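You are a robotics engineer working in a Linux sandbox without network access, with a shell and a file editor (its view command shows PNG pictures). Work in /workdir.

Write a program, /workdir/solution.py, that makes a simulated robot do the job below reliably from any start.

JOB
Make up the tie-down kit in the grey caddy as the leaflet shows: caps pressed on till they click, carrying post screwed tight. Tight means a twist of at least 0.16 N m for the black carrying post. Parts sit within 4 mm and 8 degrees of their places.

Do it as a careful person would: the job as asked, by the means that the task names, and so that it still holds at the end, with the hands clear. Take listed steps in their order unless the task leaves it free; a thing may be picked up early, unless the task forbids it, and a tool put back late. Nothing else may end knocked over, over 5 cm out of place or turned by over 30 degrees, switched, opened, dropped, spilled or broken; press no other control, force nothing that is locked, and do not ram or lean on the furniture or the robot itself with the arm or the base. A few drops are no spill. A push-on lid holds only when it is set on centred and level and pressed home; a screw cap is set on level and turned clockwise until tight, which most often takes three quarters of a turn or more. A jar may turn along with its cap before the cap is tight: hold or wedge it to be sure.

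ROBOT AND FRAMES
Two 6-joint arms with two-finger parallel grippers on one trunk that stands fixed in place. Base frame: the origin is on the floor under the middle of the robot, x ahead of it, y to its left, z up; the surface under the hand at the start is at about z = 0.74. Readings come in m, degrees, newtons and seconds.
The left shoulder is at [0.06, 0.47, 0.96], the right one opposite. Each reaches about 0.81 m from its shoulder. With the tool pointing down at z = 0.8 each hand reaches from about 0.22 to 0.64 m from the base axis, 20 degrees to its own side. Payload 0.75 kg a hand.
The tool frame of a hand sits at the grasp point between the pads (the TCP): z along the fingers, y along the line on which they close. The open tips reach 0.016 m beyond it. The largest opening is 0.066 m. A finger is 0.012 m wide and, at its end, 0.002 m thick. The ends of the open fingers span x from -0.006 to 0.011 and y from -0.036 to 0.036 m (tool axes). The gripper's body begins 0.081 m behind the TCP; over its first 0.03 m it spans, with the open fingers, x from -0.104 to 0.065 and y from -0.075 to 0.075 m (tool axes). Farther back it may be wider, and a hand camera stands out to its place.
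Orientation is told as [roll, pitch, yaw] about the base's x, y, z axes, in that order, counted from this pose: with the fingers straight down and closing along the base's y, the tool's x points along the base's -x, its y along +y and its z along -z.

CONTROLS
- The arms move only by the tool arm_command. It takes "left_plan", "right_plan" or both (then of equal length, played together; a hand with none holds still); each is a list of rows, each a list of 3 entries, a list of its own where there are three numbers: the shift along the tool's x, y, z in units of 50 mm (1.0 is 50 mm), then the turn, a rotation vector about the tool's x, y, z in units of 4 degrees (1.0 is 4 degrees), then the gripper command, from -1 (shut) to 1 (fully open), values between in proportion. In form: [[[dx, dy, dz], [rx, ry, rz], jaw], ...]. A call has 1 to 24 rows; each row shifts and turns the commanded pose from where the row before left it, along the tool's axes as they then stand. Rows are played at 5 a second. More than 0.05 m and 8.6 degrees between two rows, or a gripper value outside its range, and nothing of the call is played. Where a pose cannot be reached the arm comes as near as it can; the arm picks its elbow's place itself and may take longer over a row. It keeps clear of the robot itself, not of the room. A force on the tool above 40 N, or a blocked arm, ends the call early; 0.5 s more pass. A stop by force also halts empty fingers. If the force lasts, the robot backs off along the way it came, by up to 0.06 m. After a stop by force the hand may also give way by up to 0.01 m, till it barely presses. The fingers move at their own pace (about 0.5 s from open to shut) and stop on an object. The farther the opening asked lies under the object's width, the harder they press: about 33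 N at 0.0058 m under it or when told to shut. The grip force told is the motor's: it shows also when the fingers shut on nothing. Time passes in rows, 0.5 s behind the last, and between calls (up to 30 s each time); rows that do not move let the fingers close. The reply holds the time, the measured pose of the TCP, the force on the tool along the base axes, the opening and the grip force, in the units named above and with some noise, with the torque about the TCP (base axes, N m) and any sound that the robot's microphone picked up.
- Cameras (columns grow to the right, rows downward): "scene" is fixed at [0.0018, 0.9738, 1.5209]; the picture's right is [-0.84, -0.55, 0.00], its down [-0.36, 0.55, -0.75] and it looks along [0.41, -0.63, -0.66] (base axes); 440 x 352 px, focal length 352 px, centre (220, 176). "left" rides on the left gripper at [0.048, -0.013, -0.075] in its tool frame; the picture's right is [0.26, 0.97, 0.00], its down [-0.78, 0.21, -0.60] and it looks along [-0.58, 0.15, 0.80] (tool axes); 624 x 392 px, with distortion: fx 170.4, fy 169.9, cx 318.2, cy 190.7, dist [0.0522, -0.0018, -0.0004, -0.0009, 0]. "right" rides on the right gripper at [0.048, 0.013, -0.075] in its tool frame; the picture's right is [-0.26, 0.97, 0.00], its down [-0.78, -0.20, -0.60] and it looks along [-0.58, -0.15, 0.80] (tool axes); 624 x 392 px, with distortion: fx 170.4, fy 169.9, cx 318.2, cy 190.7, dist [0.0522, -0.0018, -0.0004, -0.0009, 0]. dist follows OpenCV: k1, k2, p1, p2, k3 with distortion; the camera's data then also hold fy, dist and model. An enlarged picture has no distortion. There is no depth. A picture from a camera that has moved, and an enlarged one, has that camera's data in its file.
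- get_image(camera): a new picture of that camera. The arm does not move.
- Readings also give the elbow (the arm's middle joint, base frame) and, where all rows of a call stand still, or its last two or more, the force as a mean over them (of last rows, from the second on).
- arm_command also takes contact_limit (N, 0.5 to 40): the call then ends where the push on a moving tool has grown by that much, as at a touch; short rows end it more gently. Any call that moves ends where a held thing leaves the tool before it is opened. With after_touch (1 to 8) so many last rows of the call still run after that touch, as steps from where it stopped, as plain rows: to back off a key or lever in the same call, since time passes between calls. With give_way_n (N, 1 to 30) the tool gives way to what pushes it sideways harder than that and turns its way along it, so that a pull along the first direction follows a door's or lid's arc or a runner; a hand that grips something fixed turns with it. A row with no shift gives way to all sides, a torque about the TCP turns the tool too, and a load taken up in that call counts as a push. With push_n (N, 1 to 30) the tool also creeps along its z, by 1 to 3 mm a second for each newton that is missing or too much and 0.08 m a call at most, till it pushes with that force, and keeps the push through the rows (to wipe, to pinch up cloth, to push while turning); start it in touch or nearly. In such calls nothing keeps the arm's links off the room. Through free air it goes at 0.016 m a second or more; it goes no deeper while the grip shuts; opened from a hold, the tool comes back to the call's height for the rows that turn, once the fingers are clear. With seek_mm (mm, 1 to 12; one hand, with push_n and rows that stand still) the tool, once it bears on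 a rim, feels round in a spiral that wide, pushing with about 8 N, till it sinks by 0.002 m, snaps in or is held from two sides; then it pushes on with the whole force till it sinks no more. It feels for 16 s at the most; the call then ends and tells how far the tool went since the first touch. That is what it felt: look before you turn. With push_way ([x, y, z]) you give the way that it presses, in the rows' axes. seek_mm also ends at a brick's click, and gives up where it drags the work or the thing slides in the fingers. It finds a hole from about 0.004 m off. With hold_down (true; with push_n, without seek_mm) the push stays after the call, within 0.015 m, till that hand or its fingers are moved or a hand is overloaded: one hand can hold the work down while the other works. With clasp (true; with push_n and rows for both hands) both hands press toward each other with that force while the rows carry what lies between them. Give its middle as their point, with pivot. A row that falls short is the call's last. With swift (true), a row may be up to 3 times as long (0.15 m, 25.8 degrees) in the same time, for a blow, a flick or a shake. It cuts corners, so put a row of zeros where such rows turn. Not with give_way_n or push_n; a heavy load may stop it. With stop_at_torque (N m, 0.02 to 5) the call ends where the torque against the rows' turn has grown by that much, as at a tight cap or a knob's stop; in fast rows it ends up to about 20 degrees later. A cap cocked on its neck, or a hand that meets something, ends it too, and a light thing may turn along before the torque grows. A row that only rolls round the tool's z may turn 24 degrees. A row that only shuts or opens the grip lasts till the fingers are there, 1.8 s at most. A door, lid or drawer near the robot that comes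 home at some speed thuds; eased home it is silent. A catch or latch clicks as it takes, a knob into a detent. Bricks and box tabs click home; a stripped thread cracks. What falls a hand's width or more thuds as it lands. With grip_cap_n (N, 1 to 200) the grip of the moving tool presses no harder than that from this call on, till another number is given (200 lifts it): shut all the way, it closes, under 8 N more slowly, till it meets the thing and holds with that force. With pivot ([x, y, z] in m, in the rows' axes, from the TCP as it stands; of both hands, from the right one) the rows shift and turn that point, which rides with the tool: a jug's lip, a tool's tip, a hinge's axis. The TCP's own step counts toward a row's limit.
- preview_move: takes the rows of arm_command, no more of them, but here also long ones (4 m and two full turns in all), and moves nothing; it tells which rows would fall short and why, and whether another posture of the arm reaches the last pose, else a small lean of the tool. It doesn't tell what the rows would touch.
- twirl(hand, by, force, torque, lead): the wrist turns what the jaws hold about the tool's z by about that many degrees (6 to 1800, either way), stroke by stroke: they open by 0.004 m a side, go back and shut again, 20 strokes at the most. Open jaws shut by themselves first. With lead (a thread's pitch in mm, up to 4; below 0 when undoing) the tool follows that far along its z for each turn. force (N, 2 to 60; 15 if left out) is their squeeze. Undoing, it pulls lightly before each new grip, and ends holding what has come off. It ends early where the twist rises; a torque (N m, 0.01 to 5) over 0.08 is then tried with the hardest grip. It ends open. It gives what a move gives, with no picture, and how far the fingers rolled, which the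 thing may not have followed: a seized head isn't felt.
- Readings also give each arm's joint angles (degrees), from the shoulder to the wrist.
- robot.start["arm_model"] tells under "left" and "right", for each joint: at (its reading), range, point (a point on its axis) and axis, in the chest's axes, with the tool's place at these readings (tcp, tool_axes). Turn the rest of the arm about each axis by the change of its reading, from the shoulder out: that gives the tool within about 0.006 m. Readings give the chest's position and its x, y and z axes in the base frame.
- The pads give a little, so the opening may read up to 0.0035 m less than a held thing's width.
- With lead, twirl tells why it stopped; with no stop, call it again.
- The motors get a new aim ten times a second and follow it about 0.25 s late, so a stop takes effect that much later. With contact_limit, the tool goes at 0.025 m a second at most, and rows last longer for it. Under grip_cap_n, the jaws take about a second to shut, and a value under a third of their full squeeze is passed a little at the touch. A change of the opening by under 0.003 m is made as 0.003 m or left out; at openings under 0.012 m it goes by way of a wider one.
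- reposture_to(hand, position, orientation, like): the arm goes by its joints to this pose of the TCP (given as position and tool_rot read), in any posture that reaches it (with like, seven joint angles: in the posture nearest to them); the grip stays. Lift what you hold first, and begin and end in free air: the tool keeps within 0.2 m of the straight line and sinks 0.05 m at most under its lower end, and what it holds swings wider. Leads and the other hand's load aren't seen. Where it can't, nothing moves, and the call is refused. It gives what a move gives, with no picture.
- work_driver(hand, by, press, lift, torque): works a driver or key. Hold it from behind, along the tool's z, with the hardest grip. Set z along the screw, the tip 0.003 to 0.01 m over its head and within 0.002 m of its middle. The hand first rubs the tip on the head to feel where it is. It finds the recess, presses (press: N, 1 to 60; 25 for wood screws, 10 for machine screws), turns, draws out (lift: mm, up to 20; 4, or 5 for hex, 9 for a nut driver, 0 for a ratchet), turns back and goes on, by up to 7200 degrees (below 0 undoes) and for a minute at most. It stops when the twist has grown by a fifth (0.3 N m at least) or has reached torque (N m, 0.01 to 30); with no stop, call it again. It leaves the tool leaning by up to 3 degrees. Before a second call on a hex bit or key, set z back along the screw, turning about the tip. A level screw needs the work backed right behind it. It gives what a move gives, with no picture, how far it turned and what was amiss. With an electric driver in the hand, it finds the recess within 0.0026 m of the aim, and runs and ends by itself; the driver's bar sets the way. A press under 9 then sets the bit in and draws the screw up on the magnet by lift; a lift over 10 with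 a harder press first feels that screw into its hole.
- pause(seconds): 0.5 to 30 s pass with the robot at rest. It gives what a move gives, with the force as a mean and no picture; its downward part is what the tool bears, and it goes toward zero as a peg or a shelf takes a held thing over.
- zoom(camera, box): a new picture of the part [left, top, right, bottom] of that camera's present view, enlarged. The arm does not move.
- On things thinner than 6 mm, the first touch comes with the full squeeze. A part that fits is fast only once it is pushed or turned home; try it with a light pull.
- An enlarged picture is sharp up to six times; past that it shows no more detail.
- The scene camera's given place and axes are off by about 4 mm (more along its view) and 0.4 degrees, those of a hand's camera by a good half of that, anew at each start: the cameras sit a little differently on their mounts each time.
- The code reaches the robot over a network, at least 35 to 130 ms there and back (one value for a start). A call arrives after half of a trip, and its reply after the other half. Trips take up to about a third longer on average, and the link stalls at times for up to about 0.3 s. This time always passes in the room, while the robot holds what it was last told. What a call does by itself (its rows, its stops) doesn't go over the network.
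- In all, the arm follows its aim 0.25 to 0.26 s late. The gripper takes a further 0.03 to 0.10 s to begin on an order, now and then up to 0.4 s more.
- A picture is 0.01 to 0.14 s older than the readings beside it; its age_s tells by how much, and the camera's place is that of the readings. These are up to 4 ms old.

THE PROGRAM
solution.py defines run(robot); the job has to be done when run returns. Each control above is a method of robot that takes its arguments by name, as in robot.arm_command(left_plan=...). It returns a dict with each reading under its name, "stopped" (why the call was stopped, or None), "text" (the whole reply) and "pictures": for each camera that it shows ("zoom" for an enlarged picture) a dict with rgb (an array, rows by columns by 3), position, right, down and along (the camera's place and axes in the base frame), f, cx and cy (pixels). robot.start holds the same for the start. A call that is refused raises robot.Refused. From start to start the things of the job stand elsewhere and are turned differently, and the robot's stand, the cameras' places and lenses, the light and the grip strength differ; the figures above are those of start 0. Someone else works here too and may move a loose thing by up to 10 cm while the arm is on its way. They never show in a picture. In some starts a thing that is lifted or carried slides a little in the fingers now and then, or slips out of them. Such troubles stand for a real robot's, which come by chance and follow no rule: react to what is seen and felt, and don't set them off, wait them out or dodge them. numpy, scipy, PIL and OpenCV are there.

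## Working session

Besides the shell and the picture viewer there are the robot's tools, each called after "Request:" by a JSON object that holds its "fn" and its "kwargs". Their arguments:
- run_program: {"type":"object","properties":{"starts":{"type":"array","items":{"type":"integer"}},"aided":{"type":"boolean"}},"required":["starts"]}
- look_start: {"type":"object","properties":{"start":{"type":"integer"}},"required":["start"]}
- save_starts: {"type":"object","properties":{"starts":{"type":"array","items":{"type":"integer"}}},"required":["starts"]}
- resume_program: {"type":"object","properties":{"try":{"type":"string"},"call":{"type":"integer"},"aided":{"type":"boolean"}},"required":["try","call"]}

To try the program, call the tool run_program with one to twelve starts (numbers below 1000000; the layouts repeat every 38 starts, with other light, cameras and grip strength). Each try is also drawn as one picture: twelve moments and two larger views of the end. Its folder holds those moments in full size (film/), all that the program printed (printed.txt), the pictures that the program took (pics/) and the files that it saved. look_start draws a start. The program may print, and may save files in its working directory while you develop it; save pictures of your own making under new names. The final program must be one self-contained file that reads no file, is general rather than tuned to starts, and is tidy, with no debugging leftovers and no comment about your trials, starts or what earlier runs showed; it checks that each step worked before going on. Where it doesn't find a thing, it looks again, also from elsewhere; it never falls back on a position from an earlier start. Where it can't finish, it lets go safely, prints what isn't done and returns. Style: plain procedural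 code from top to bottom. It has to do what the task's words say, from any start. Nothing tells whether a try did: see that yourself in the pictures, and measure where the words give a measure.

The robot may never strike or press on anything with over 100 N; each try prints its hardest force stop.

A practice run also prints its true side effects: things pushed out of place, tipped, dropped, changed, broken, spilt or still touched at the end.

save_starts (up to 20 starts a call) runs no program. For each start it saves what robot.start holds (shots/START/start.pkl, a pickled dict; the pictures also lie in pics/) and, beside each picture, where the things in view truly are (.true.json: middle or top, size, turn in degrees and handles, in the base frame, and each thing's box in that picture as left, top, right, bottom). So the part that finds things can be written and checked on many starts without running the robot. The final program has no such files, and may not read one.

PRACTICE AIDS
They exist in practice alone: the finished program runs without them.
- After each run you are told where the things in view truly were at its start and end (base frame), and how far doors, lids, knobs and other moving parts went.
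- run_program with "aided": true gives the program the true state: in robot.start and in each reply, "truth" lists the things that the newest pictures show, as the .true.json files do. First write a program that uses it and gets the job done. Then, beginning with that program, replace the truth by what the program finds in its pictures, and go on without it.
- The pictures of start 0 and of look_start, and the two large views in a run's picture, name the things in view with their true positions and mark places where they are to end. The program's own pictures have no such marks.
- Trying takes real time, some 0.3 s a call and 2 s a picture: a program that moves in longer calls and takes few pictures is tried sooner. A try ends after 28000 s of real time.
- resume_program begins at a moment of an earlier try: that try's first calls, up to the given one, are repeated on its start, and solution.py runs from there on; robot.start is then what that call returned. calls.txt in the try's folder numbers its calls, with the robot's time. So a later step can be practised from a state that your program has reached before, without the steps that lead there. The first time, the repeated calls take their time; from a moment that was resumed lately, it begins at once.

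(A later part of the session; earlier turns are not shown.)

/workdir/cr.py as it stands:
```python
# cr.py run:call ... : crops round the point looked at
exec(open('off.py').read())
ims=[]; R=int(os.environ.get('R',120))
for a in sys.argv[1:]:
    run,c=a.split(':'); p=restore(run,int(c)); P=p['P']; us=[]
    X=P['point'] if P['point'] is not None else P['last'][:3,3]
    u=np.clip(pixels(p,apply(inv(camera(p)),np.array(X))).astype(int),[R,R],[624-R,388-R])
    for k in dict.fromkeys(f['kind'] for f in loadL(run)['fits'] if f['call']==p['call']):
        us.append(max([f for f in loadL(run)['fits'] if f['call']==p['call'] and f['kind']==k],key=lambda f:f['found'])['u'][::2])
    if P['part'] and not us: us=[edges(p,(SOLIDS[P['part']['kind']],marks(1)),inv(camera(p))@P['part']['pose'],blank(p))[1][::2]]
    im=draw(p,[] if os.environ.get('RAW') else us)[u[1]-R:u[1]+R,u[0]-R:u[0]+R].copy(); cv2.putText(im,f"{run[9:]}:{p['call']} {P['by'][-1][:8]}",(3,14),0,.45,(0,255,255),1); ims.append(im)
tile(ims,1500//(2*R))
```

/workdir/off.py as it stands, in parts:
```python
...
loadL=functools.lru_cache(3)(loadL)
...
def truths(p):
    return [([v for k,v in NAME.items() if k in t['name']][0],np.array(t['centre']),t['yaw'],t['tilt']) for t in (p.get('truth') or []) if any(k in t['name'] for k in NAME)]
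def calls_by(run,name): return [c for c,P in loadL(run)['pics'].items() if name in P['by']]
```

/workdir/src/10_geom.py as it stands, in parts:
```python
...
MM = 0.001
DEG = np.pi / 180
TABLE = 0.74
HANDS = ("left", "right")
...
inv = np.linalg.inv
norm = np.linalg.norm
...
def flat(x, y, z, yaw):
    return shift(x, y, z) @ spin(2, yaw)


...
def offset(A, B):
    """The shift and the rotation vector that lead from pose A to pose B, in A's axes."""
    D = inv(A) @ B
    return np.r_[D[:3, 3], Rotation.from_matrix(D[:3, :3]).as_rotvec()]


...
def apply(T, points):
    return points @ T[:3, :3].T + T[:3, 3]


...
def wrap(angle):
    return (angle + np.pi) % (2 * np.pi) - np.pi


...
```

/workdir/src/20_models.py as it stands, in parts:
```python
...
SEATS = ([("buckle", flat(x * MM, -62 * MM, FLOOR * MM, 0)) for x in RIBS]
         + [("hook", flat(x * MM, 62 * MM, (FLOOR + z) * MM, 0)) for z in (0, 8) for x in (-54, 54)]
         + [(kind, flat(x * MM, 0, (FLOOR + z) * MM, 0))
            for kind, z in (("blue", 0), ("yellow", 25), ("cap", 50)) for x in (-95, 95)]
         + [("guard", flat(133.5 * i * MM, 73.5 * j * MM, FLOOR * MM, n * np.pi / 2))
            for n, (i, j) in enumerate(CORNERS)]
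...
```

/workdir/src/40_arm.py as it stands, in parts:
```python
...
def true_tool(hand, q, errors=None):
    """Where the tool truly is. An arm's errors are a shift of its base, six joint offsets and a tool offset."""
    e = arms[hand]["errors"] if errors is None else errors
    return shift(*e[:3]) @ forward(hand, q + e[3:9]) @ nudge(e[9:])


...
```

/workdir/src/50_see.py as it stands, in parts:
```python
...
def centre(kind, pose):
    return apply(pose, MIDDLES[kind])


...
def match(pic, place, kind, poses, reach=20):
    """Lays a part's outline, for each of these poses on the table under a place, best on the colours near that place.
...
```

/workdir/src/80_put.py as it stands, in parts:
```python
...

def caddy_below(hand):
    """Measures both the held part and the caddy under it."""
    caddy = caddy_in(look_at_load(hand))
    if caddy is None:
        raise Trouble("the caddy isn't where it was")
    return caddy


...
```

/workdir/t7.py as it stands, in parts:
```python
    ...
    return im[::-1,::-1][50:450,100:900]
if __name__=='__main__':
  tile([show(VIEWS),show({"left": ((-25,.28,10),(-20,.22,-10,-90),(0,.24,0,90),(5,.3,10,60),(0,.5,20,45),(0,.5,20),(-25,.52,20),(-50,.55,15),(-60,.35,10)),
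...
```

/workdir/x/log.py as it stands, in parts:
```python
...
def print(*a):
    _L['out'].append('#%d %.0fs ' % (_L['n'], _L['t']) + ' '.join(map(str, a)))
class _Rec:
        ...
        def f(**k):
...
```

Request:
{"fn": "run_program", "kwargs": {"starts": [0,12,25,21,29,1,17,37], "aided": true}}

```text
start 0: the program ran to its end; ended at 1963 s after 1156 calls; force stops 1, the hardest at 48 N; side effects: none; picture: runs/021_start0/film.png
truly, at the start (base frame, m): grey strap caddy middle [0.454, 0.263, 0.775], turned -91.0 degrees; black corner guard middle [0.393, 0.643, 0.762], turned -57.0 degrees; blue strap coil middle [0.605, 0.59, 0.752], turned 178.0 degrees; red strap hook middle [0.497, 0.027, 0.744], turned -86.0 degrees; cam buckle middle [0.307, 0.323, 0.747], turned -15.0 degrees; black corner guard middle [0.482, 0.697, 0.762], turned 155.0 degrees; blue strap coil middle [0.509, 0.486, 0.752], turned -109.0 degrees; red strap hook middle [0.449, -0.122, 0.744], turned 124.0 degrees; cam buckle middle [0.397, -0.282, 0.747], turned -144.0 degrees; black corner guard middle [0.306, 0.683, 0.762], turned -162.0 degrees; yellow strap coil middle [0.633, 0.686, 0.752], turned -20.0 degrees; red strap hook middle [0.27, -0.09, 0.744], turned -87.0 degrees; cam buckle middle [0.597, -0.222, 0.747], turned -102.0 degrees; black corner guard middle [0.475, 0.611, 0.762], turned -82.0 degrees; yellow strap coil middle [0.388, 0.565, 0.752], turned 2.0 degrees; red strap hook middle [0.572, -0.12, 0.744], turned 48.0 degrees
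truly, at the end (base frame, m): grey strap caddy middle [0.455, 0.259, 0.775], turned -92.0 degrees; black corner guard middle [0.378, 0.127, 0.77], turned -2.0 degrees; blue strap coil middle [0.453, 0.164, 0.76], turned 132.0 degrees; red strap hook middle [0.516, 0.205, 0.752], turned -92.0 degrees; cam buckle middle [0.396, 0.339, 0.755], turned -91.0 degrees; black corner guard middle [0.385, 0.395, 0.77], turned -92.0 degrees; blue strap coil middle [0.457, 0.355, 0.76], turned -126.0 degrees; red strap hook middle [0.518, 0.312, 0.76], turned -92.0 degrees; cam buckle middle [0.395, 0.287, 0.755], turned -92.0 degrees; black corner guard middle [0.526, 0.124, 0.77], turned 88.0 degrees; yellow strap coil middle [0.453, 0.165, 0.785], turned -81.0 degrees; red strap hook middle [0.518, 0.313, 0.752], turned -92.0 degrees; cam buckle middle [0.392, 0.184, 0.755], turned -91.0 degrees; black corner guard middle [0.532, 0.392, 0.77], turned 178.0 degrees; yellow strap coil middle [0.458, 0.354, 0.785], turned -31.0 degrees; red strap hook middle [0.516, 0.205, 0.76], turned -91.0 degrees
seated 19 real s 2801 #1155 1959s    let go: found 0.79 0.5 mm aside, 0.6 mm above, 0.1 degrees

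start 12: the program ran to its end; ended at 1492 s after 819 calls; force stops 0; side effects: none; picture: runs/021_start12/film.png
truly, at the start (base frame, m): grey strap caddy middle [0.51, 0.2, 0.775], turned -90.0 degrees; black corner guard middle [0.698, 0.665, 0.762], turned 9.0 degrees; blue strap coil middle [0.563, 0.498, 0.752], turned -68.0 degrees; red strap hook middle [0.409, -0.326, 0.744], turned -108.0 degrees; cam buckle middle [0.459, -0.039, 0.747], turned -111.0 degrees; black corner guard middle [0.31, 0.718, 0.762], turned 105.0 degrees; blue strap coil middle [0.74, 0.453, 0.752], turned -94.0 degrees; red strap hook middle [0.541, -0.287, 0.744], turned 49.0 degrees; cam buckle middle [0.301, 0.113, 0.747], turned -37.0 degrees; black corner guard middle [0.335, 0.517, 0.762], turned 13.0 degrees; yellow strap coil middle [0.504, 0.413, 0.752], turned 93.0 degrees; red strap hook middle [0.641, -0.067, 0.744], turned -56.0 degrees; cam buckle middle [0.358, -0.001, 0.747], turned -69.0 degrees; black corner guard middle [0.445, 0.523, 0.762], turned -52.0 degrees; yellow strap coil middle [0.467, 0.697, 0.752], turned 166.0 degrees; red strap hook middle [0.636, -0.186, 0.744], turned 16.0 degrees
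truly, at the end (base frame, m): grey strap caddy middle [0.516, 0.195, 0.775], turned -92.0 degrees; black corner guard middle [0.437, 0.063, 0.77], turned -2.0 degrees; blue strap coil middle [0.518, 0.29, 0.76], turned -99.0 degrees; red strap hook middle [0.575, 0.14, 0.752], turned -92.0 degrees; cam buckle middle [0.455, 0.223, 0.755], turned -92.0 degrees; black corner guard middle [0.595, 0.327, 0.77], turned 178.0 degrees; blue strap coil middle [0.513, 0.1, 0.76], turned -111.0 degrees; red strap hook middle [0.579, 0.248, 0.752], turned -92.0 degrees; cam buckle middle [0.456, 0.276, 0.755], turned -93.0 degrees; black corner guard middle [0.447, 0.332, 0.77], turned -92.0 degrees; yellow strap coil middle [0.519, 0.291, 0.785], turned 75.0 degrees; red strap hook middle [0.575, 0.139, 0.76], turned -92.0 degrees; cam buckle middle [0.453, 0.171, 0.755], turned -92.0 degrees; black corner guard middle [0.584, 0.059, 0.77], turned 88.0 degrees; yellow strap coil middle [0.512, 0.1, 0.785], turned 87.0 degrees; red strap hook middle [0.579, 0.247, 0.76], turned -92.0 degrees
seated 19 real s 2258 #818 1488s    let go: found 0.89 0.7 mm aside, 0.6 mm above, 0.2 degrees

start 25: the program ran to its end; ended at 1632 s after 1035 calls; force stops 0; side effects: none; picture: runs/021_start25/film.png
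truly, at the start (base frame, m): grey strap caddy middle [0.503, 0.04, 0.775], turned -91.0 degrees; black corner guard middle [0.423, 0.265, 0.762], turned 142.0 degrees; blue strap coil middle [0.56, 0.293, 0.752], turned -2.0 degrees; red strap hook middle [0.506, -0.473, 0.744], turned -148.0 degrees; cam buckle middle [0.301, -0.292, 0.747], turned 163.0 degrees; black corner guard middle [0.243, 0.393, 0.762], turned 121.0 degrees; blue strap coil middle [0.334, 0.336, 0.752], turned -83.0 degrees; red strap hook middle [0.394, -0.271, 0.744], turned -62.0 degrees; cam buckle middle [0.607, -0.206, 0.747], turned 59.0 degrees; black corner guard middle [0.533, 0.551, 0.762], turned 27.0 degrees; yellow strap coil middle [0.63, 0.469, 0.752], turned -136.0 degrees; red strap hook middle [0.524, -0.198, 0.744], turned 104.0 degrees; cam buckle middle [0.307, -0.002, 0.747], turned -137.0 degrees; black corner guard middle [0.369, 0.545, 0.762], turned -39.0 degrees; yellow strap coil middle [0.375, 0.417, 0.752], turned -80.0 degrees; red strap hook middle [0.572, -0.344, 0.744], turned -63.0 degrees
truly, at the end (base frame, m): grey strap caddy middle [0.442, 0.056, 0.775], turned -93.0 degrees; black corner guard middle [0.523, 0.186, 0.77], turned 177.0 degrees; blue strap coil middle [0.437, -0.039, 0.76], turned -32.0 degrees; red strap hook middle [0.508, 0.106, 0.752], turned -93.0 degrees; cam buckle middle [0.378, 0.032, 0.755], turned -92.0 degrees; black corner guard middle [0.359, -0.075, 0.77], turned -3.0 degrees; blue strap coil middle [0.448, 0.15, 0.76], turned -101.0 degrees; red strap hook middle [0.501, -0.002, 0.76], turned -93.0 degrees; cam buckle middle [0.376, -0.019, 0.755], turned -93.0 degrees; black corner guard middle [0.508, -0.082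, 0.77], turned 87.0 degrees; yellow strap coil middle [0.437, -0.039, 0.785], turned 162.0 degrees; red strap hook middle [0.507, 0.106, 0.76], turned -93.0 degrees; cam buckle middle [0.385, 0.136, 0.755], turned -93.0 degrees; black corner guard middle [0.375, 0.193, 0.77], turned -93.0 degrees; yellow strap coil middle [0.448, 0.15, 0.785], turned -115.0 degrees; red strap hook middle [0.501, -0.001, 0.752], turned -93.0 degrees
seated 19 real s 2598 #1034 1627s    let go: found 0.86 1.1 mm aside, 0.0 mm above, 0.1 degrees

start 21: the program ran to its end; ended at 1883 s after 1012 calls; force stops 0; side effects: none; picture: runs/021_start21/film.png
truly, at the start (base frame, m): grey strap caddy middle [0.546, 0.093, 0.775], turned -80.0 degrees; black corner guard middle [0.342, 0.333, 0.762], turned 95.0 degrees; blue strap coil middle [0.492, 0.345, 0.752], turned -164.0 degrees; red strap hook middle [0.508, -0.432, 0.744], turned 160.0 degrees; cam buckle middle [0.452, -0.212, 0.747], turned 74.0 degrees; black corner guard middle [0.48, 0.646, 0.762], turned -20.0 degrees; blue strap coil middle [0.569, 0.349, 0.752], turned -85.0 degrees; red strap hook middle [0.536, -0.297, 0.744], turned -98.0 degrees; cam buckle middle [0.623, -0.227, 0.747], turned 179.0 degrees; black corner guard middle [0.553, 0.51, 0.762], turned 109.0 degrees; yellow strap coil middle [0.677, 0.396, 0.752], turned -133.0 degrees; red strap hook middle [0.587, -0.144, 0.744], turned -21.0 degrees; cam buckle middle [0.346, -0.262, 0.747], turned -111.0 degrees; black corner guard middle [0.377, 0.512, 0.762], turned 178.0 degrees; yellow strap coil middle [0.478, 0.431, 0.752], turned -86.0 degrees; red strap hook middle [0.641, -0.327, 0.744], turned -61.0 degrees
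truly, at the end (base frame, m): grey strap caddy middle [0.471, 0.122, 0.775], turned -80.0 degrees; black corner guard middle [0.421, -0.023, 0.77], turned 10.0 degrees; blue strap coil middle [0.454, 0.216, 0.76], turned 176.0 degrees; red strap hook middle [0.521, 0.186, 0.752], turned -80.0 degrees; cam buckle middle [0.414, 0.085, 0.755], turned -80.0 degrees; black corner guard middle [0.374, 0.242, 0.77], turned -80.0 degrees; blue strap coil middle [0.488, 0.028, 0.76], turned -116.0 degrees; red strap hook middle [0.541, 0.079, 0.752], turned -80.0 degrees; cam buckle middle [0.424, 0.035, 0.755], turned -80.0 degrees; black corner guard middle [0.52, 0.266, 0.77], turned -170.0 degrees; yellow strap coil middle [0.487, 0.028, 0.785], turned -170.0 degrees; red strap hook middle [0.541, 0.081, 0.76], turned -80.0 degrees; cam buckle middle [0.406, 0.136, 0.755], turned -80.0 degrees; black corner guard middle [0.567, 0.003, 0.77], turned 100.0 degrees; yellow strap coil middle [0.455, 0.215, 0.785], turned -108.0 degrees; red strap hook middle [0.522, 0.187, 0.76], turned -79.0 degrees
seated 19 real s 2593 #1011 1878s    let go: found 0.80 0.7 mm aside, 0.6 mm above, 0.0 degrees

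start 29: the program ran to its end; ended at 1608 s after 857 calls; force stops 0; side effects: none; picture: runs/021_start29/film.png
truly, at the start (base frame, m): grey strap caddy middle [0.525, 0.274, 0.775], turned -89.0 degrees; black corner guard middle [0.358, 0.727, 0.762], turned 78.0 degrees; blue strap coil middle [0.48, 0.798, 0.752], turned -169.0 degrees; red strap hook middle [0.47, 0.025, 0.744], turned -40.0 degrees; cam buckle middle [0.324, 0.01, 0.747], turned 147.0 degrees; black corner guard middle [0.383, 0.615, 0.762], turned -137.0 degrees; blue strap coil middle [0.434, 0.535, 0.752], turned 88.0 degrees; red strap hook middle [0.626, -0.187, 0.744], turned 27.0 degrees; cam buckle middle [0.341, 0.34, 0.747], turned 39.0 degrees; black corner guard middle [0.639, 0.494, 0.762], turned 91.0 degrees; yellow strap coil middle [0.528, 0.675, 0.752], turned -115.0 degrees; red strap hook middle [0.584, 0.041, 0.744], turned -84.0 degrees; cam buckle middle [0.317, -0.106, 0.747], turned 142.0 degrees; black corner guard middle [0.789, 0.599, 0.762], turned 24.0 degrees; yellow strap coil middle [0.607, 0.669, 0.752], turned -89.0 degrees; red strap hook middle [0.591, -0.083, 0.744], turned 159.0 degrees
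truly, at the end (base frame, m): grey strap caddy middle [0.528, 0.273, 0.775], turned -89.0 degrees; black corner guard middle [0.603, 0.14, 0.77], turned 91.0 degrees; blue strap coil middle [0.528, 0.179, 0.76], turned 117.0 degrees; red strap hook middle [0.589, 0.329, 0.752], turned -89.0 degrees; cam buckle middle [0.464, 0.35, 0.755], turned -89.0 degrees; black corner guard middle [0.6, 0.407, 0.77], turned -179.0 degrees; blue strap coil middle [0.528, 0.367, 0.76], turned 74.0 degrees; red strap hook middle [0.589, 0.329, 0.76], turned -89.0 degrees; cam buckle middle [0.465, 0.299, 0.755], turned -90.0 degrees; black corner guard middle [0.453, 0.406, 0.77], turned -89.0 degrees; yellow strap coil middle [0.528, 0.368, 0.785], turned -146.0 degrees; cam buckle middle [0.467, 0.245, 0.755], turned -89.0 degrees; black corner guard middle [0.789, 0.599, 0.762], turned 24.0 degrees; yellow strap coil middle [0.529, 0.178, 0.785], turned -134.0 degrees; red strap hook middle [0.59, 0.22, 0.76], turned -89.0 degrees; cam buckle middle [0.468, 0.193, 0.755], turned -89.0 degrees
seated 17 real s 1847 #855 1602s the grip missed the guard

start 1: the program ran to its end; ended at 2744 s after 1488 calls; force stops 1, the hardest at 40 N; side effects: none; picture: runs/021_start1/film.png
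truly, at the start (base frame, m): grey strap caddy middle [0.46, 0.2, 0.775], turned -90.0 degrees; black corner guard middle [0.508, 0.7, 0.762], turned -78.0 degrees; blue strap coil middle [0.374, 0.586, 0.752], turned 153.0 degrees; red strap hook middle [0.519, -0.047, 0.744], turned 88.0 degrees; cam buckle middle [0.373, -0.027, 0.747], turned -73.0 degrees; black corner guard middle [0.287, 0.299, 0.762], turned 145.0 degrees; blue strap coil middle [0.641, 0.507, 0.752], turned 140.0 degrees; red strap hook middle [0.416, -0.29, 0.744], turned -31.0 degrees; cam buckle middle [0.439, -0.004, 0.747], turned -167.0 degrees; black corner guard middle [0.276, 0.378, 0.762], turned 96.0 degrees; yellow strap coil middle [0.375, 0.499, 0.752], turned 105.0 degrees; red strap hook middle [0.618, -0.009, 0.744], turned -77.0 degrees; cam buckle middle [0.284, 0.199, 0.747], turned 15.0 degrees; black corner guard middle [0.502, 0.604, 0.762], turned 25.0 degrees; yellow strap coil middle [0.483, 0.439, 0.752], turned -80.0 degrees; red strap hook middle [0.603, -0.194, 0.744], turned -83.0 degrees
truly, at the end (base frame, m): grey strap caddy middle [0.45, 0.109, 0.775], turned -72.0 degrees; black corner guard middle [0.56, 0.004, 0.77], turned 108.0 degrees; blue strap coil middle [0.421, 0.2, 0.76], turned 123.0 degrees; red strap hook middle [0.524, 0.077, 0.752], turned -72.0 degrees; cam buckle middle [0.399, 0.066, 0.755], turned -72.0 degrees; black corner guard middle [0.338, 0.213, 0.77], turned -72.0 degrees; blue strap coil middle [0.478, 0.019, 0.76], turned 111.0 degrees; red strap hook middle [0.493, 0.179, 0.752], turned -72.0 degrees; cam buckle middle [0.383, 0.116, 0.755], turned -72.0 degrees; black corner guard middle [0.42, -0.042, 0.77],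 turned 18.0 degrees; yellow strap coil middle [0.42, 0.2, 0.785], turned 92.0 degrees; red strap hook middle [0.525, 0.077, 0.76], turned -71.0 degrees; cam buckle middle [0.368, 0.163, 0.755], turned -69.0 degrees; black corner guard middle [0.479, 0.259, 0.77], turned -162.0 degrees; yellow strap coil middle [0.478, 0.018, 0.785], turned -105.0 degrees; red strap hook middle [0.492, 0.179, 0.76], turned -72.0 degrees
seated 19 real s 4198 #1487 2739s    let go: found 0.89 0.6 mm aside, 1.2 mm above, 0.3 degrees

start 17: the program ran to its end; ended at 1632 s after 986 calls; force stops 0; side effects: none; picture: runs/021_start17/film.png
truly, at the start (base frame, m): grey strap caddy middle [0.51, 0.15, 0.775], turned -90.0 degrees; black corner guard middle [0.502, 0.548, 0.762], turned -1.0 degrees; blue strap coil middle [0.348, 0.417, 0.752], turned -139.0 degrees; red strap hook middle [0.503, -0.11, 0.744], turned 175.0 degrees; cam buckle middle [0.659, 0.215, 0.747], turned 87.0 degrees; black corner guard middle [0.319, 0.225, 0.762], turned 124.0 degrees; blue strap coil middle [0.631, 0.378, 0.752], turned -4.0 degrees; red strap hook middle [0.514, -0.259, 0.744], turned 93.0 degrees; cam buckle middle [0.308, -0.393, 0.747], turned 170.0 degrees; black corner guard middle [0.492, 0.64, 0.762], turned 33.0 degrees; yellow strap coil middle [0.528, 0.385, 0.752], turned -21.0 degrees; red strap hook middle [0.651, -0.099, 0.744], turned -81.0 degrees; cam buckle middle [0.342, -0.041, 0.747], turned -59.0 degrees; black corner guard middle [0.43, 0.389, 0.762], turned -121.0 degrees; yellow strap coil middle [0.645, 0.467, 0.752], turned 73.0 degrees; red strap hook middle [0.631, -0.307, 0.744], turned 134.0 degrees
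truly, at the end (base frame, m): grey strap caddy middle [0.507, 0.158, 0.775], turned -91.0 degrees; black corner guard middle [0.579, 0.024, 0.77], turned 90.0 degrees; blue strap coil middle [0.508, 0.254, 0.76], turned -154.0 degrees; red strap hook middle [0.568, 0.104, 0.752], turned -90.0 degrees; cam buckle middle [0.445, 0.081, 0.755], turned -91.0 degrees; black corner guard middle [0.431, 0.026, 0.77], turned 0.0 degrees; blue strap coil middle [0.506, 0.064, 0.76], turned -34.0 degrees; red strap hook middle [0.57, 0.212, 0.752], turned -90.0 degrees; cam buckle middle [0.445, 0.185, 0.755], turned -91.0 degrees; black corner guard middle [0.434, 0.293, 0.77], turned -90.0 degrees; yellow strap coil middle [0.508, 0.254, 0.785], turned -35.0 degrees; red strap hook middle [0.568, 0.105, 0.76], turned -91.0 degrees; cam buckle middle [0.446, 0.237, 0.755], turned -91.0 degrees; black corner guard middle [0.582, 0.292, 0.77], turned 179.0 degrees; yellow strap coil middle [0.505, 0.064, 0.785], turned 26.0 degrees; red strap hook middle [0.569, 0.212, 0.76], turned -91.0 degrees
seated 19 real s 2260 #985 1627s    let go: found 0.89 0.4 mm aside, 1.3 mm above, 0.2 degrees

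start 37: the program ran to its end; ended at 3654 s after 2386 calls; force stops 0; side effects: kit post on the floor; picture: runs/021_start37/film.png
truly, at the start (base frame, m): grey strap caddy middle [0.528, 0.32, 0.775], turned -91.0 degrees; black corner guard middle [0.488, 0.55, 0.762], turned 98.0 degrees; blue strap coil middle [0.468, 0.828, 0.752], turned 116.0 degrees; red strap hook middle [0.503, 0.028, 0.744], turned -73.0 degrees; cam buckle middle [0.613, 0.044, 0.747], turned 93.0 degrees; black corner guard middle [0.495, 0.658, 0.762], turned 92.0 degrees; blue strap coil middle [0.39, 0.718, 0.752], turned -124.0 degrees; red strap hook middle [0.309, 0.212, 0.744], turned 64.0 degrees; cam buckle middle [0.666, 0.115, 0.747], turned -98.0 degrees; black corner guard middle [0.575, 0.671, 0.762], turned 19.0 degrees; yellow strap coil middle [0.627, 0.557, 0.752], turned -156.0 degrees; red strap hook middle [0.566, -0.195, 0.744], turned 30.0 degrees; cam buckle middle [0.316, -0.24, 0.747], turned -143.0 degrees; black corner guard middle [0.701, 0.668, 0.762], turned -126.0 degrees; yellow strap coil middle [0.338, 0.808, 0.752], turned -142.0 degrees; red strap hook middle [0.475, -0.073, 0.744], turned -171.0 degrees
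truly, at the end (base frame, m): grey strap caddy middle [0.528, 0.32, 0.775], turned -91.0 degrees; black corner guard middle [0.455, 0.455, 0.77], turned -91.0 degrees; blue strap coil middle [0.527, 0.226, 0.76], turned 41.0 degrees; red strap hook middle [0.59, 0.265, 0.752], turned -90.0 degrees; cam buckle middle [0.466, 0.294, 0.755], turned -92.0 degrees; black corner guard middle [0.604, 0.453, 0.77], turned 179.0 degrees; blue strap coil middle [0.53, 0.414, 0.76], turned -170.0 degrees; red strap hook middle [0.59, 0.374, 0.752], turned -91.0 degrees; cam buckle middle [0.464, 0.242, 0.755], turned -91.0 degrees; black corner guard middle [0.601, 0.185, 0.77], turned 89.0 degrees; yellow strap coil middle [0.527, 0.225, 0.785], turned 161.0 degrees; red strap hook middle [0.59, 0.265, 0.76], turned -90.0 degrees; cam buckle middle [0.466, 0.346, 0.755], turned -91.0 degrees; black corner guard middle [0.453, 0.186, 0.77], turned -1.0 degrees; yellow strap coil middle [0.53, 0.415, 0.785], turned 154.0 degrees; red strap hook middle [0.591, 0.374, 0.76], turned -91.0 degrees
seated 18 real s 4186 #2385 3633s no post is in sight
```

```bash
cd /workdir; cat > tr.py <<'E'
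# tr.py RUN...: only the troubles
import sys,re,subprocess
for run in sys.argv[1:]:
    items=subprocess.run(['python3','lg.py',run,'-q'],capture_output=True,text=True).stdout.strip().split(' | ')
    out=[]
    for s in items:
        m=re.match(r'\d+ (\w+): (\S+)a (\S+)z (\S+)d',s)
        if m and float(m[2])<2.5 and float(m[3])<(8 if m[1]=='post' else 4) and float(m[4])<4 or re.match(r"\d+ ! \{'heard': 'snap'\}|\d+ survey|.*torque grew",s): continue
        m=re.match(r'\d+ ok\? (\S+) (\S+)a (\S+)z (\S+)d',s)
        if m and float(m[1])>.55 and float(m[2])<2.6 and abs(float(m[3]))<3 and float(m[4])<5: continue
        out.append(s[:90])
    print(run,' | '.join(out),'\n')
E
python3 tr.py 021_start{0,12,25,21,29,17}
```

```text
021_start0 159 ok? 0.80 3.2a -1.1z 0.4d | 206 caddy isn't where it was | 287 buckle: 4.3a 14z 0.7d | 297 buckle: 1.8a 0.7z 8.3d | 572 cap: 0.7a 10z 0.3d | 582 cap: 2.3a 11z 0.3d | 592 cap: 0.7a 10z 0.4d | 602 cap: 3.6a 11z 0.6d | 603 cap didn't go onto its seat | 673 guard: 3.4a 19z 0.9d | 683 guard: 1.9a 19z 0.5d | 691 guard: 3.0a 19z 0.9d | 699 guard: 1.5a 19z 0.9d | 700 guard didn't go onto its seat | 739 guard: 3.4a 19z 0.6d | 749 guard: 2.5a 1.1z 3.2d | 753 ok? 0.70 3.6a 0.4z 4.9d | 753 guard doesn't sit on its seat | 835 guard: 4.8a 16z 3.1d | 846 ok? 0.45 0.3a -0.8z 2.3d | 846 guard doesn't sit on its seat | 863 ok? 0.41 0.9a -1.5z 5.2d | 863 stray? guard 0.70 [376 127 770] lean 1 in [([378 13 77] 0, 0)] | 863 stray? guard 0.45 [374 93 769 ] lean 15 out [([378 13 77] 0, 0)] | 874 grip missed the guard | 891 ok? 0.41 1.5a -0.9z 1.6d | 891 stray? guard 0.63 [371 130 770] lean 1 in [([375 13 77], -2, 0)] | 891 stray? guard 0.48 [367 93 763] lean 15 out [([375 13 77], -2, 0)] | 900 grip missed the guard | 917 ok? 0.41 1.4a -0.7z 1.8d | 917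 stray? guard 0.64 [369 129 770] lean 1 in [([373 13 77], -2, 0)] | 917 stray? guard 0.47 [367 94 779] lean 15 out [([373 13 77], -2, 0)] | 955 ok? 0.43 0.8a -0.7z 1.3d | 955 guard doesn't sit on its seat | 972 ok? 0.43 1.7a -0.8z 1.7d | 972 stray? guard 0.68 [372 127 770] lean 1 in [([375 129 77], -1, 0)] | 1009 ok? 0.46 1.0a -1.3z 1.3d | 1039 ! {'stopped in row 1 (right hand)': 'the force on the tool passed its limit at 48 N  | 1040 right arm was stopped in row 1 (right hand): the force on the tool passed its limit a | 1052 stray? post 0.67 [320 -2.6 758] lean 90 out [] 

021_start12 94 buckle isn't where it was | 106 stray? buckle 0.86 [315 -77 754] lean 30 out [([316, -0.08 747], -62, 0)] | 161 ok? 0.88 3.0a -2.8z 1.4d | 533 cap: 0.9a 5.7z 0.6d | 640 guard: 3.7a 13z 1.7d | 674 guard: 4.0a 7.0z 0.9d | 689 guard: 4.9a 15z 2.4d | 708 post isn't where it was | 720 stray? post 0.72 [419 -204 758] lean 90 out [] 

021_start25 126 caddy isn't where it was | 162 buckle: 6.3a 12z 1.5d | 243 ok? 0.85 2.6a -0.4z 0.6d | 347 hook: 1.1a 4.5z 1.1d | 383 hook: 4.6a 12z 1.8d | 397 hook: 2.1a 10z 1.4d | 411 hook: 4.5a 12z 1.7d | 580 ok? 0.84 0.4a 3.2z 0.6d | 611 cap didn't click | 641 ok? 0.82 0.5a 3.5z 0.3d | 651 ok? 0.84 0.6a 3.0z 0.3d | 660 cap didn't click | 690 ok? 0.75 0.7a 3.2z 0.8d | 700 ok? 0.78 0.6a 3.1z 0.6d | 708 cap didn't click | 727 ok? 0.83 0.5a 3.1z 0.3d | 739 ok? 0.79 0.6a 3.3z 0.5d | 787 guard: 7.4a 16z 2.0d | 802 guard: 4.9a 16z 1.1d | 816 guard: 2.7a 0.6z 2.1d 

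021_start21 147 buckle: 2.2a 0.1z 7.1d | 151 ok? 0.70 2.6a -0.3z 4.3d | 160 grip missed the buckle | 172 stray? buckle 0.81 [329 -190 754] lean 30 out [([329, -0.194 747], -116, 0)] | 172 stray? buckle 0.67 [451 -59 770] lean 45 out [] | 172 stray? buckle 0.76 [553 -18 758] lean 45 in [] | 268 buckle can't be brought to its seat as it is held | 305 buckle: 2.7a 3.5z 0.7d | 385 caddy isn't where it was | 424 caddy isn't where it was | 459 caddy isn't where it was | 511 grip missed the hook | 523 stray? hook 0.87 [641 -321 743] lean 1 out [([641, -0.327 744], -61, 0)] | 560 hook: 1.4a 6.4z 7.8d | 757 ok? 0.91 0.7a 3.6z 0.3d | 789 guard isn't where it was | 802 stray? guard 0.73 [338 338 762] lean 1 out [([342 333 762], 95, 0)] | 844 ok? 0.49 0.5a 0.3z 1.3d | 892 ok? 0.55 0.5a -0.5z 1.6d 

021_start29 129 buckle: 4.4a 6.0z 11d | 143 buckle: 3.1a 6.6z 3.8d | 158 buckle: 7.2a 18z 2.6d | 172 buckle: 5.7a 5.6z 1.3d | 173 buckle didn't go onto its seat | 293 buckle: 0.8a -0.1z 6.1d | 528 ok? 0.88 0.4a 3.2z 0.2d | 552 cap: 3.5a 3.2z 0.4d | 556 ok? 0.86 0.1a 3.1z 0.6d | 588 ok? 0.84 2.6a -0.8z 3.2d | 626 guard: 3.3a -1.2z 0.7d | 630 ok? 0.51 0.6a 0.7z 1.8d | 630 no way to take the guard to its place | 643 stray? guard 0.83 [764 575 761 ] lean 90 out [([789 599 762], 24, 0)] | 643 stray? guard 0.46 [818 726 755] lean 90 out [] | 652 grip missed the guard | 664 stray? guard 0.78 [765 575 761 ] lean 90 out [([789 599 762], 24, 0)] | 672 grip missed the guard | 684 stray? guard 0.79 [762 574 761 ] lean 90 out [([789 599 762], 24, 0)] | 692 grip missed the guard | 704 stray? guard 0.80 [764 575 761 ] lean 90 out [([789 599 762], 24, 0)] | 704 stray? guard 0.54 [811 725 761 ] lean 90 out [] | 712 grip missed the guard | 724 stray? guard 0.79 [763 574 761 ] lean 90 out [([789 599 762], 24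, 0)] | 732 grip missed the guard | 744 stray? guard 0.78 [765 576 761 ] lean 90 out [([789 599 762], 24, 0)] | 753 grip missed the guard | 765 stray? guard 0.80 [764 575 761 ] lean 90 out [([789 599 762], 24, 0)] | 774 grip missed the guard | 786 stray? guard 0.78 [765 575 761 ] lean 90 out [([789 599 762], 24, 0)] | 794 grip missed the guard | 806 stray? guard 0.78 [766 575 761 ] lean 90 out [([789 599 762], 24, 0)] | 806 stray? guard 0.53 [810 724 761 ] lean 90 out [] | 814 grip missed the guard | 826 stray? guard 0.79 [764 575 761 ] lean 90 out [([789 599 762], 24, 0)] | 835 grip missed the guard | 847 stray? guard 0.78 [765 576 761 ] lean 90 out [([789 599 762], 24, 0)] | 855 grip missed the guard 

021_start17 288 hook: 1.1a 4.6z 1.1d | 349 hook: 0.5a 10z 12d | 364 hook: 47a 21z 8.0d | 386 hook: 48a 23z 8.4d | 408 hook: 43a 22z 7.5d | 409 hook didn't go onto its seat | 452 hook: 0.7a 13z 7.8d | 463 hook: 4.0a 8.6z 7.2d | 476 hook: 1.9a 19z 3.7d | 571 hook: 2.1a 5.3z 1.1d | 580 hook: 1.1a 5.1z 0.9d | 590 hook: 1.0a 5.2z 0.9d | 600 hook: 3.9a 6.6z 9.8d | 601 hook didn't go onto its seat | 753 ok? 0.88 0.5a 3.8z 0.5d | 781 ok? 0.91 0.3a 3.1z 0.2d 
```

```bash
cd /workdir; python3 tr.py 021_start{1,37} | cut -c1-3500
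```

```text
021_start1 115 buckle: 3.7a 1.9z 0.8d | 198 buckle isn't where it was | 210 stray? buckle 0.80 [303 -92 754] lean 30 out [] | 210 stray? buckle 0.53 [329 -195 760 ] lean 1 out [] | 219 grip missed the buckle | 231 stray? buckle 0.80 [303 -92 754] lean 30 out [] | 239 grip missed the buckle | 251 stray? buckle 0.81 [303 -93 754] lean 30 out [] | 259 grip missed the buckle | 271 stray? buckle 0.80 [302 -92 754] lean 30 out [] | 279 grip missed the buckle | 291 stray? buckle 0.78 [302 -92 754] lean 30 out [] | 299 grip missed the buckle | 311 stray? buckle 0.80 [291 -95 754] lean 30 out [] | 319 grip missed the buckle | 331 stray? buckle 0.80 [284 -96 754] lean 30 out [] | 339 grip missed the buckle | 351 stray? buckle 0.79 [283 -97 754] lean 30 out [] | 360 grip missed the buckle | 372 stray? buckle 0.81 [267 -93 754] lean 30 out [] | 416 buckle: 3.6a 11z 1.0d | 426 buckle: 2.2a 11z 0.7d | 434 caddy isn't where it was | 604 caddy isn't where it was | 811 ok? 0.79 0.4a 3.0z 0.5d | 843 cap: 0.3a 11z 0.3d | 854 cap: 4.1a 12z 0.7d | 863 cap: 3.3a 12z 0.7d | 872 cap: 2.7a 12z 0.4d | 873 cap didn't go onto its seat | 962 guard: 4.8a 31z 2.2d | 971 guard: 7.2a 27z 1.4d | 986 guard: 8.5a 16z 26d | 1000 guard: 9.8a 21z 4.5d | 1001 guard didn't go onto its seat | 1013 ! {'stopped in row 22 (left hand)': 'the force on the tool passed its limit at 40 N  | 1014 left arm was stopped in row 22 (left hand): the force on the tool passed its limit at | 1034 guard can't be brought to its seat as it is held | 1094 guard: 4.0a 9.5z 1.0d | 1109 guard: 9.7a 13z 1.6d | 1120 guard: 0.9a 22z 2.2d | 1130 guard: 3.4a 19z 1.4d | 1131 guard didn't go onto its seat | 1168 guard: 3.0a 1.9z 1.0d | 1175 guard isn't where it was | 1187 stray? guard 0.73 [276 377 762] lean 1 out [([276 378 762],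 96, 0)] | 1208 guard: 2.3a 13z 1.7d | 1218 guard: 2.5a 13z 0.5d | 1228 guard: 2.5a 13z 0.4d | 1243 guard: 2.1a 13z 1.8d | 1244 guard didn't go onto its seat | 1289 guard: 1.6a 8.8z 1.8d | 1310 guard: 6.2a 20z 2.9d | 1326 guard: 4.4a 10z 16d | 1339 guard: 2.1a 14z 9.4d | 1340 guard didn't go onto its seat 

021_start37 128 buckle: 3.3a 14z 7.3d | 138 caddy isn't where it was | 230 buckle: 0.9a 4.4z 0.3d | 280 no way to take the buckle to its place | 292 stray? buckle 0.53 [593 162 767] lean 75 in [] | 292 stray? buckle 0.78 [668 108 752] lean 15 out [([666 115 747], -98, 0)] | 325 buckle: 21a 77z 13d | 345 buckle: 20a 74z 13d | 364 buckle: 21a 86z 13d | 383 buckle: 20a 80z 13d | 384 buckle didn't go onto its seat | 762 guard: 2.0a 14z 2.6d | 775 guard: 4.7a 13z 1.2d | 787 guard: 2.6a 12z 0.7d | 797 guard: 1.8a 12z 0.5d | 798 guard didn't go onto its seat | 835 guard: 3.2a 7.1z 0.3d | 847 guard: 4.6a 7.1z 0.9d | 858 guard: 3.9a 7.2z 0.7d | 870 guard: 5.5a 6.7z 1.1d | 871 guard didn't go onto its seat | 906 guard: 3.9a 7.8z 0.6d | 917 guard: 3.9a 7.9z 0.8d | 931 guard: 4.0a 9.5z 0.9d | 942 guard: 4.0a 7.7z 0.5d | 943 guard didn't go onto its seat | 980 guard: 3.9a 8.6z 1.0d | 992 guard: 3.9a 8.4z 1.2d | 1001 guard: 6.3a 6.7z 1.5d | 1010 guard: 3.2a 8.0z 0.2d | 1011 guard didn't go onto its seat | 1050 guard: 4.8a 8.2z 1.0d | 1063 guard: 6.6a 10z 1.3d | 1077 guard: 3.5a 8.6z 0.2d | 1089 guard: 4.1a 8.8z 0.4d | 1090 guard didn't go onto its seat | 1128 guard: 7.4a 9.1z 1.0d | 1140 guard: 3.0a 7.9z 0.5d | 1152 guard: 3.9a 8.6z 1.3d | 1164 guard: 3.0a 7.8z 0.3d | 1165 guard didn't go onto its seat | 1200 guard: 5.2a 8.1z 1.6d | 1209 guard: 4.9a 8.0z 1.5d | 1223 guard: 5.0a 7.0z 1.9d | 1235 guard: 5.0a 7.9z 1.5d | 1236 guard didn't go onto its seat | 1273 guard: 4.1a 19z 2.3d |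 1286 guard: 7.2a 19z 1.3d | 1299 guard: 2.2a 19z 1.5d | 1309 guard: 3.7a 18z 0.3d | 1310 guard didn't go onto its seat | 1353 ok? 0.80 3.1a -1.2z 5.1d | 1376 guard: 2.9a 2.0z 0.8d | 1401 guard: 5.7a 6.9z 0.7d | 1404 caddy isn't where it was | 1465 guard: 7.7a 7.7z 2.8d | 1482 ok? 0.33 0.7a -0.1z 3.5d | 1482 guard doesn't sit on its seat | 1499 stray? guard 0.66 [461 178 787] lean 15 in [([461 184 786], -2, 7)] | 1499 stray? guard 0.52 [456 172 769] lean 90 in [([461 184 786], -2, 7)] | 1536 guard: 16a 3.4z 16d | 1548 guard: 15a 14z 29d | 1562 guard: 4.9a 18z 1.1d | 1573 guard: 3.0a 18z 1.4d | 1574 guard didn't go onto its seat | 1610 guard: 3.0a 8.3z 4.5d | 1624 guard: 5.0a 18z 1.7d | 1636 guard: 4.3a 18z 1.7d | 1644 guard: 3.3a 18z 0.7d | 1645 guard didn't go onto its seat | 1683 guard: 1.3a 11z 6.7d | 1732 grip missed the post | 1753 stray? post 0.59 [344 15 758] lean 90 out [] | 1763 ! {'heard': 'thud, thud, thud', 'stopped in row 4 (right hand)': "the force on the to | 1766 grip missed the post | 1827 no post is in sight | 1889 no post is in sight | 1951 no post is in sight | 2013 no post is in sight | 2075 no post is in sight | 2137 no post is in sight | 2199 no post is in sight | 2261 no post is in sight | 2323 no post is in sight | 2385 no post is in sight 
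```

```bash
cd /workdir; cat > acc.py <<'E'
# acc.py RUN from to : estimated against true place of the held part over its seat
exec(open('off.py').read())
def rows(run):
    L=loadL(run); out=[]
    for c in calls_by(run,'caddy_below'):
        P=L['pics'][c]; kind=P['load']['kind']; F=[f for f in L['fits'] if f['call']==c]
        cad=[f for f in F if f['kind']=='caddy']; own=[f for f in F if f['kind']!='caddy']
        tr=truths(dict(truth=L['calls'][c-1][2].get('truth'))); tc=[t for t in tr if t[0]=='caddy']
        if not cad or cad[-1]['found']<.55: continue
        best=max(own,key=lambda f:f['found']); f=best if best['found']>max(own[0]['found']+.2,.55) else own[0]
        E=inv(cad[-1]['T'])@f['T']; seat=SEATS[len(P['seated'])][1]; e=(centre(kind,E)-centre(kind,seat))/MM
        d=offset(seat,E)[3:]/DEG; t=None
        if tc:
            C=flat(*tc[0][1][:2],TABLE,tc[0][2]*DEG); cand=[(norm(apply(inv(C),x[1])-centre(kind,E)),x) for x in tr if x[0]==kind]
            if cand and min(cand,key=lambda x:x[0])[0]<.06:
                x=min(cand,key=lambda x:x[0])[1]; t=np.r_[(apply(inv(C),x[1])-centre(kind,seat))/MM,wrap((x[2]-tc[0][2]+180*(kind=='guard'))*DEG-np.arctan2(seat[1,0],seat[0,0]))/DEG,x[3]]
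        T=true_tool(P['hand'],P['q'],P['state'][15*HANDS.index(P['hand']):][:15]); Cw=cad[-1]['C']@cad[-1]['T']
        out.append((c,kind,len(P['seated']),e,d,t,f['found'],cad[-1]['found'],np.arccos(-T[2,2]*.9999)/DEG,(inv(Cw)@T)[:2,1],P['gap']))
    return out
if __name__=='__main__':
    np.set_printoptions(precision=1,suppress=True)
    for c,kind,n,e,d,t,ff,cf,tilt,cl,gap in rows(sys.argv[1]):
        if int(sys.argv[2])<=c<=int(sys.argv[3]): print(c,kind,n,'est',e,np.round(d).astype(int),'true',t,'f%.2f c%.2f tilt%.0f'%(ff,cf,tilt),cl,'%.1f'%(gap/MM))
E
python3 acc.py 021_start37 750 880;  python3 acc.py 021_start0 660 755
```

```text
753 guard 14 est [-0.  -2.5 30.4] [0 0 0] true [-0.7 -1.2 28.5  0.   0. ] f0.40 c0.72 tilt10 [1. 0.] 3.9
762 guard 14 est [ 1.7  1.9 14.4] [-3  0  0] true [ 0.1  6.8 16.5  1.   5. ] f0.57 c0.64 tilt12 [1. 0.] 3.9
765 guard 14 est [ 2.2  3.4 30.8] [-2  0  0] true [ 1.1  8.9 34.5  0.   5. ] f0.61 c0.63 tilt12 [ 1. -0.] 3.9
768 guard 14 est [-0.1  2.5 30.5] [0 0 0] true [-1.9  7.8 32.5  0.   7. ] f0.62 c0.61 tilt14 [ 1. -0.] 3.9
775 guard 14 est [ 1.9  3.9 13.6] [1 0 1] true [ 0.1  7.8 16.5  1.   9. ] f0.59 c0.75 tilt15 [1. 0.] 3.9
778 guard 14 est [ 0.2  4.8 27.9] [1 0 0] true [-0.9  9.8 30.5  1.   8. ] f0.51 c0.81 tilt15 [1. 0.] 3.9
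781 guard 14 est [-0.8  0.9 31.1] [0 0 0] true [-1.9  5.8 33.5  0.   7. ] f0.57 c0.63 tilt14 [1. 0.] 3.9
787 guard 14 est [ 1.9  1.5 12.8] [1 0 0] true [ 0.1  6.8 15.5  1.  10. ] f0.59 c0.64 tilt15 [ 1. -0.] 3.9
790 guard 14 est [ 0.5  4.4 30.4] [1 0 0] true [-1.  10.8 33.5  0.  11. ] f0.63 c0.74 tilt16 [ 1. -0.] 3.9
797 guard 14 est [ 0.8  1.5 12.3] [0 0 0] true [-0.9  6.8 15.5  1.  10. ] f0.59 c0.70 tilt15 [1. 0.] 3.9
830 guard 14 est [ 0.7 -5.9 26.3] [-10   0   0] true [-1.8 -0.2 34.5  0.   1. ] f0.59 c0.74 tilt10 [ 1. -0.] 3.9
835 guard 14 est [2.3 2.3 7.1] [0 0 0] true [-0.8  4.8 15.5  1.  10. ] f0.43 c0.76 tilt21 [1. 0.] 3.9
838 guard 14 est [-0.3  6.3 30.1] [0 0 1] true [-2.9  8.8 37.5  1.  10. ] f0.56 c0.81 tilt21 [1. 0.] 3.9
841 guard 14 est [ 0.3  1.9 30.3] [0 0 0] true [-1.8  4.8 37.5  0.  10. ] f0.49 c0.77 tilt21 [1. 0.] 3.9
847 guard 14 est [2.3 3.6 7. ] [1 0 0] true [-0.9  5.8 15.5  0.  11. ] f0.41 c0.83 tilt21 [1. 0.] 3.9
850 guard 14 est [ 0.5  7.3 31.3] [1 0 0] true [-1.9  9.8 39.5  1.  11. ] f0.53 c0.84 tilt22 [1. 0.] 3.9
853 guard 14 est [-0.1  2.2 31.8] [0 0 0] true [-2.8  4.8 39.5  0.  10. ] f0.47 c0.79 tilt21 [ 1. -0.] 3.9
858 guard 14 est [2.3 2.8 7.2] [1 0 0] true [-0.8  4.8 14.5  0.  10. ] f0.44 c0.75 tilt21 [1. 0.] 3.9
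861 guard 14 est [ 0.5  4.9 30.7] [1 0 0] true [-1.9  7.8 38.5  0.  10. ] f0.55 c0.81 tilt21 [1. 0.] 3.9
864 guard 14 est [-0.3  1.1 31.1] [0 0 0] true [-2.8  3.8 38.5  0.  10. ] f0.47 c0.80 tilt21 [1. 0.] 3.9
870 guard 14 est [2.3 4.5 6.7] [1 0 0] true [-0.9  6.8 14.5  1.  12. ] f0.50 c0.75 tilt22 [1. 0.] 3.9
665 guard 14 est [ 4.3 -1.7 34.5] [-1  0  0] true [ 3.2  0.9 32.5  1.   0. ] f0.59 c0.67 tilt10 [ 1. -0.] 3.9
668 guard 14 est [ 2.2 -0.4 31.3] [0 0 0] true [ 1.2  2.9 28.5  1.   2. ] f0.61 c0.71 tilt12 [ 1. -0.] 3.9
673 guard 14 est [ 1.6  2.6 19.2] [1 0 0] true [ 0.1  5.8 17.5  1.   3. ] f0.49 c0.84 tilt13 [ 1. -0.] 3.9
676 guard 14 est [ 1.7  2.4 32. ] [1 0 0] true [ 1.1  5.9 29.5  1.   3. ] f0.56 c0.70 tilt13 [ 1. -0.] 3.9
683 guard 14 est [ 1.1  1.4 19.3] [0 0 0] true [ 0.2  3.8 17.5  1.   3. ] f0.60 c0.81 tilt12 [1. 0.] 3.9
686 guard 14 est [ 0.8  1.5 31. ] [0 0 1] true [ 0.2  4.8 28.5  1.   3. ] f0.61 c0.78 tilt12 [1. 0.] 3.9
691 guard 14 est [ 1.6  2.2 19.3] [1 0 0] true [ 1.1  5.9 16.5  0.   4. ] f0.48 c0.77 tilt13 [ 1. -0.] 3.9
694 guard 14 est [ 1.6  1.8 30.7] [ 1  0 -1] true [ 1.1  5.9 28.5  1.   4. ] f0.55 c0.64 tilt13 [ 1. -0.] 3.9
699 guard 14 est [ 1.3  0.9 19.3] [0 0 1] true [ 0.2  3.8 16.5  1.   3. ] f0.61 c0.83 tilt12 [1. 0.] 3.9
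732 guard 14 est [ 1.3 -2.3 32.7] [-2  1  0] true [ 0.2  0.8 30.5  1.   0. ] f0.58 c0.72 tilt10 [ 1. -0.] 3.9
739 guard 14 est [ 1.9  2.6 19.5] [ 0 -1  0] true [ 1.1  5.9 17.5  0.   2. ] f0.50 c0.82 tilt12 [ 1. -0.] 3.9
742 guard 14 est [ 1.7  2.7 30. ] [ 1 -1  0] true [ 1.1  5.9 27.5  1.   2. ] f0.60 c0.77 tilt12 [ 1. -0.] 3.9
749 guard 14 est [-0.   1.5  1.1] [2 2 0] true [0.2 1.8 0.5 1.  1. ] f0.42 c0.87 tilt11 [1. 0.] 3.9
```

```bash
cd /workdir; R=180 python3 cr.py 021_start37:753 021_start37:830 021_start0:665 021_start0:668; grep -h "held moved" runs/021_start37/out.txt | sed -n 1,40p | awk '$1>"#750" && $1<"#840"' | cut -c1-110
```

```text
#753 1237s    held moved [-2.4 -1.3  1.  -0.5 -0.2 -0.1] [0.4, 0.57, 0.57, 0.57, 0.39]
#762 1247s    held moved [-3.3  0.8  2.4  0.4 -3.9  0.1] [0.16, 0.57, 0.5, 0.52, 0.17]
#830 1334s    held moved [ -5.3   0.8   7.    0.2 -10.4   0.2] [0.27, 0.59, 0.56, 0.58, 0.47]
```

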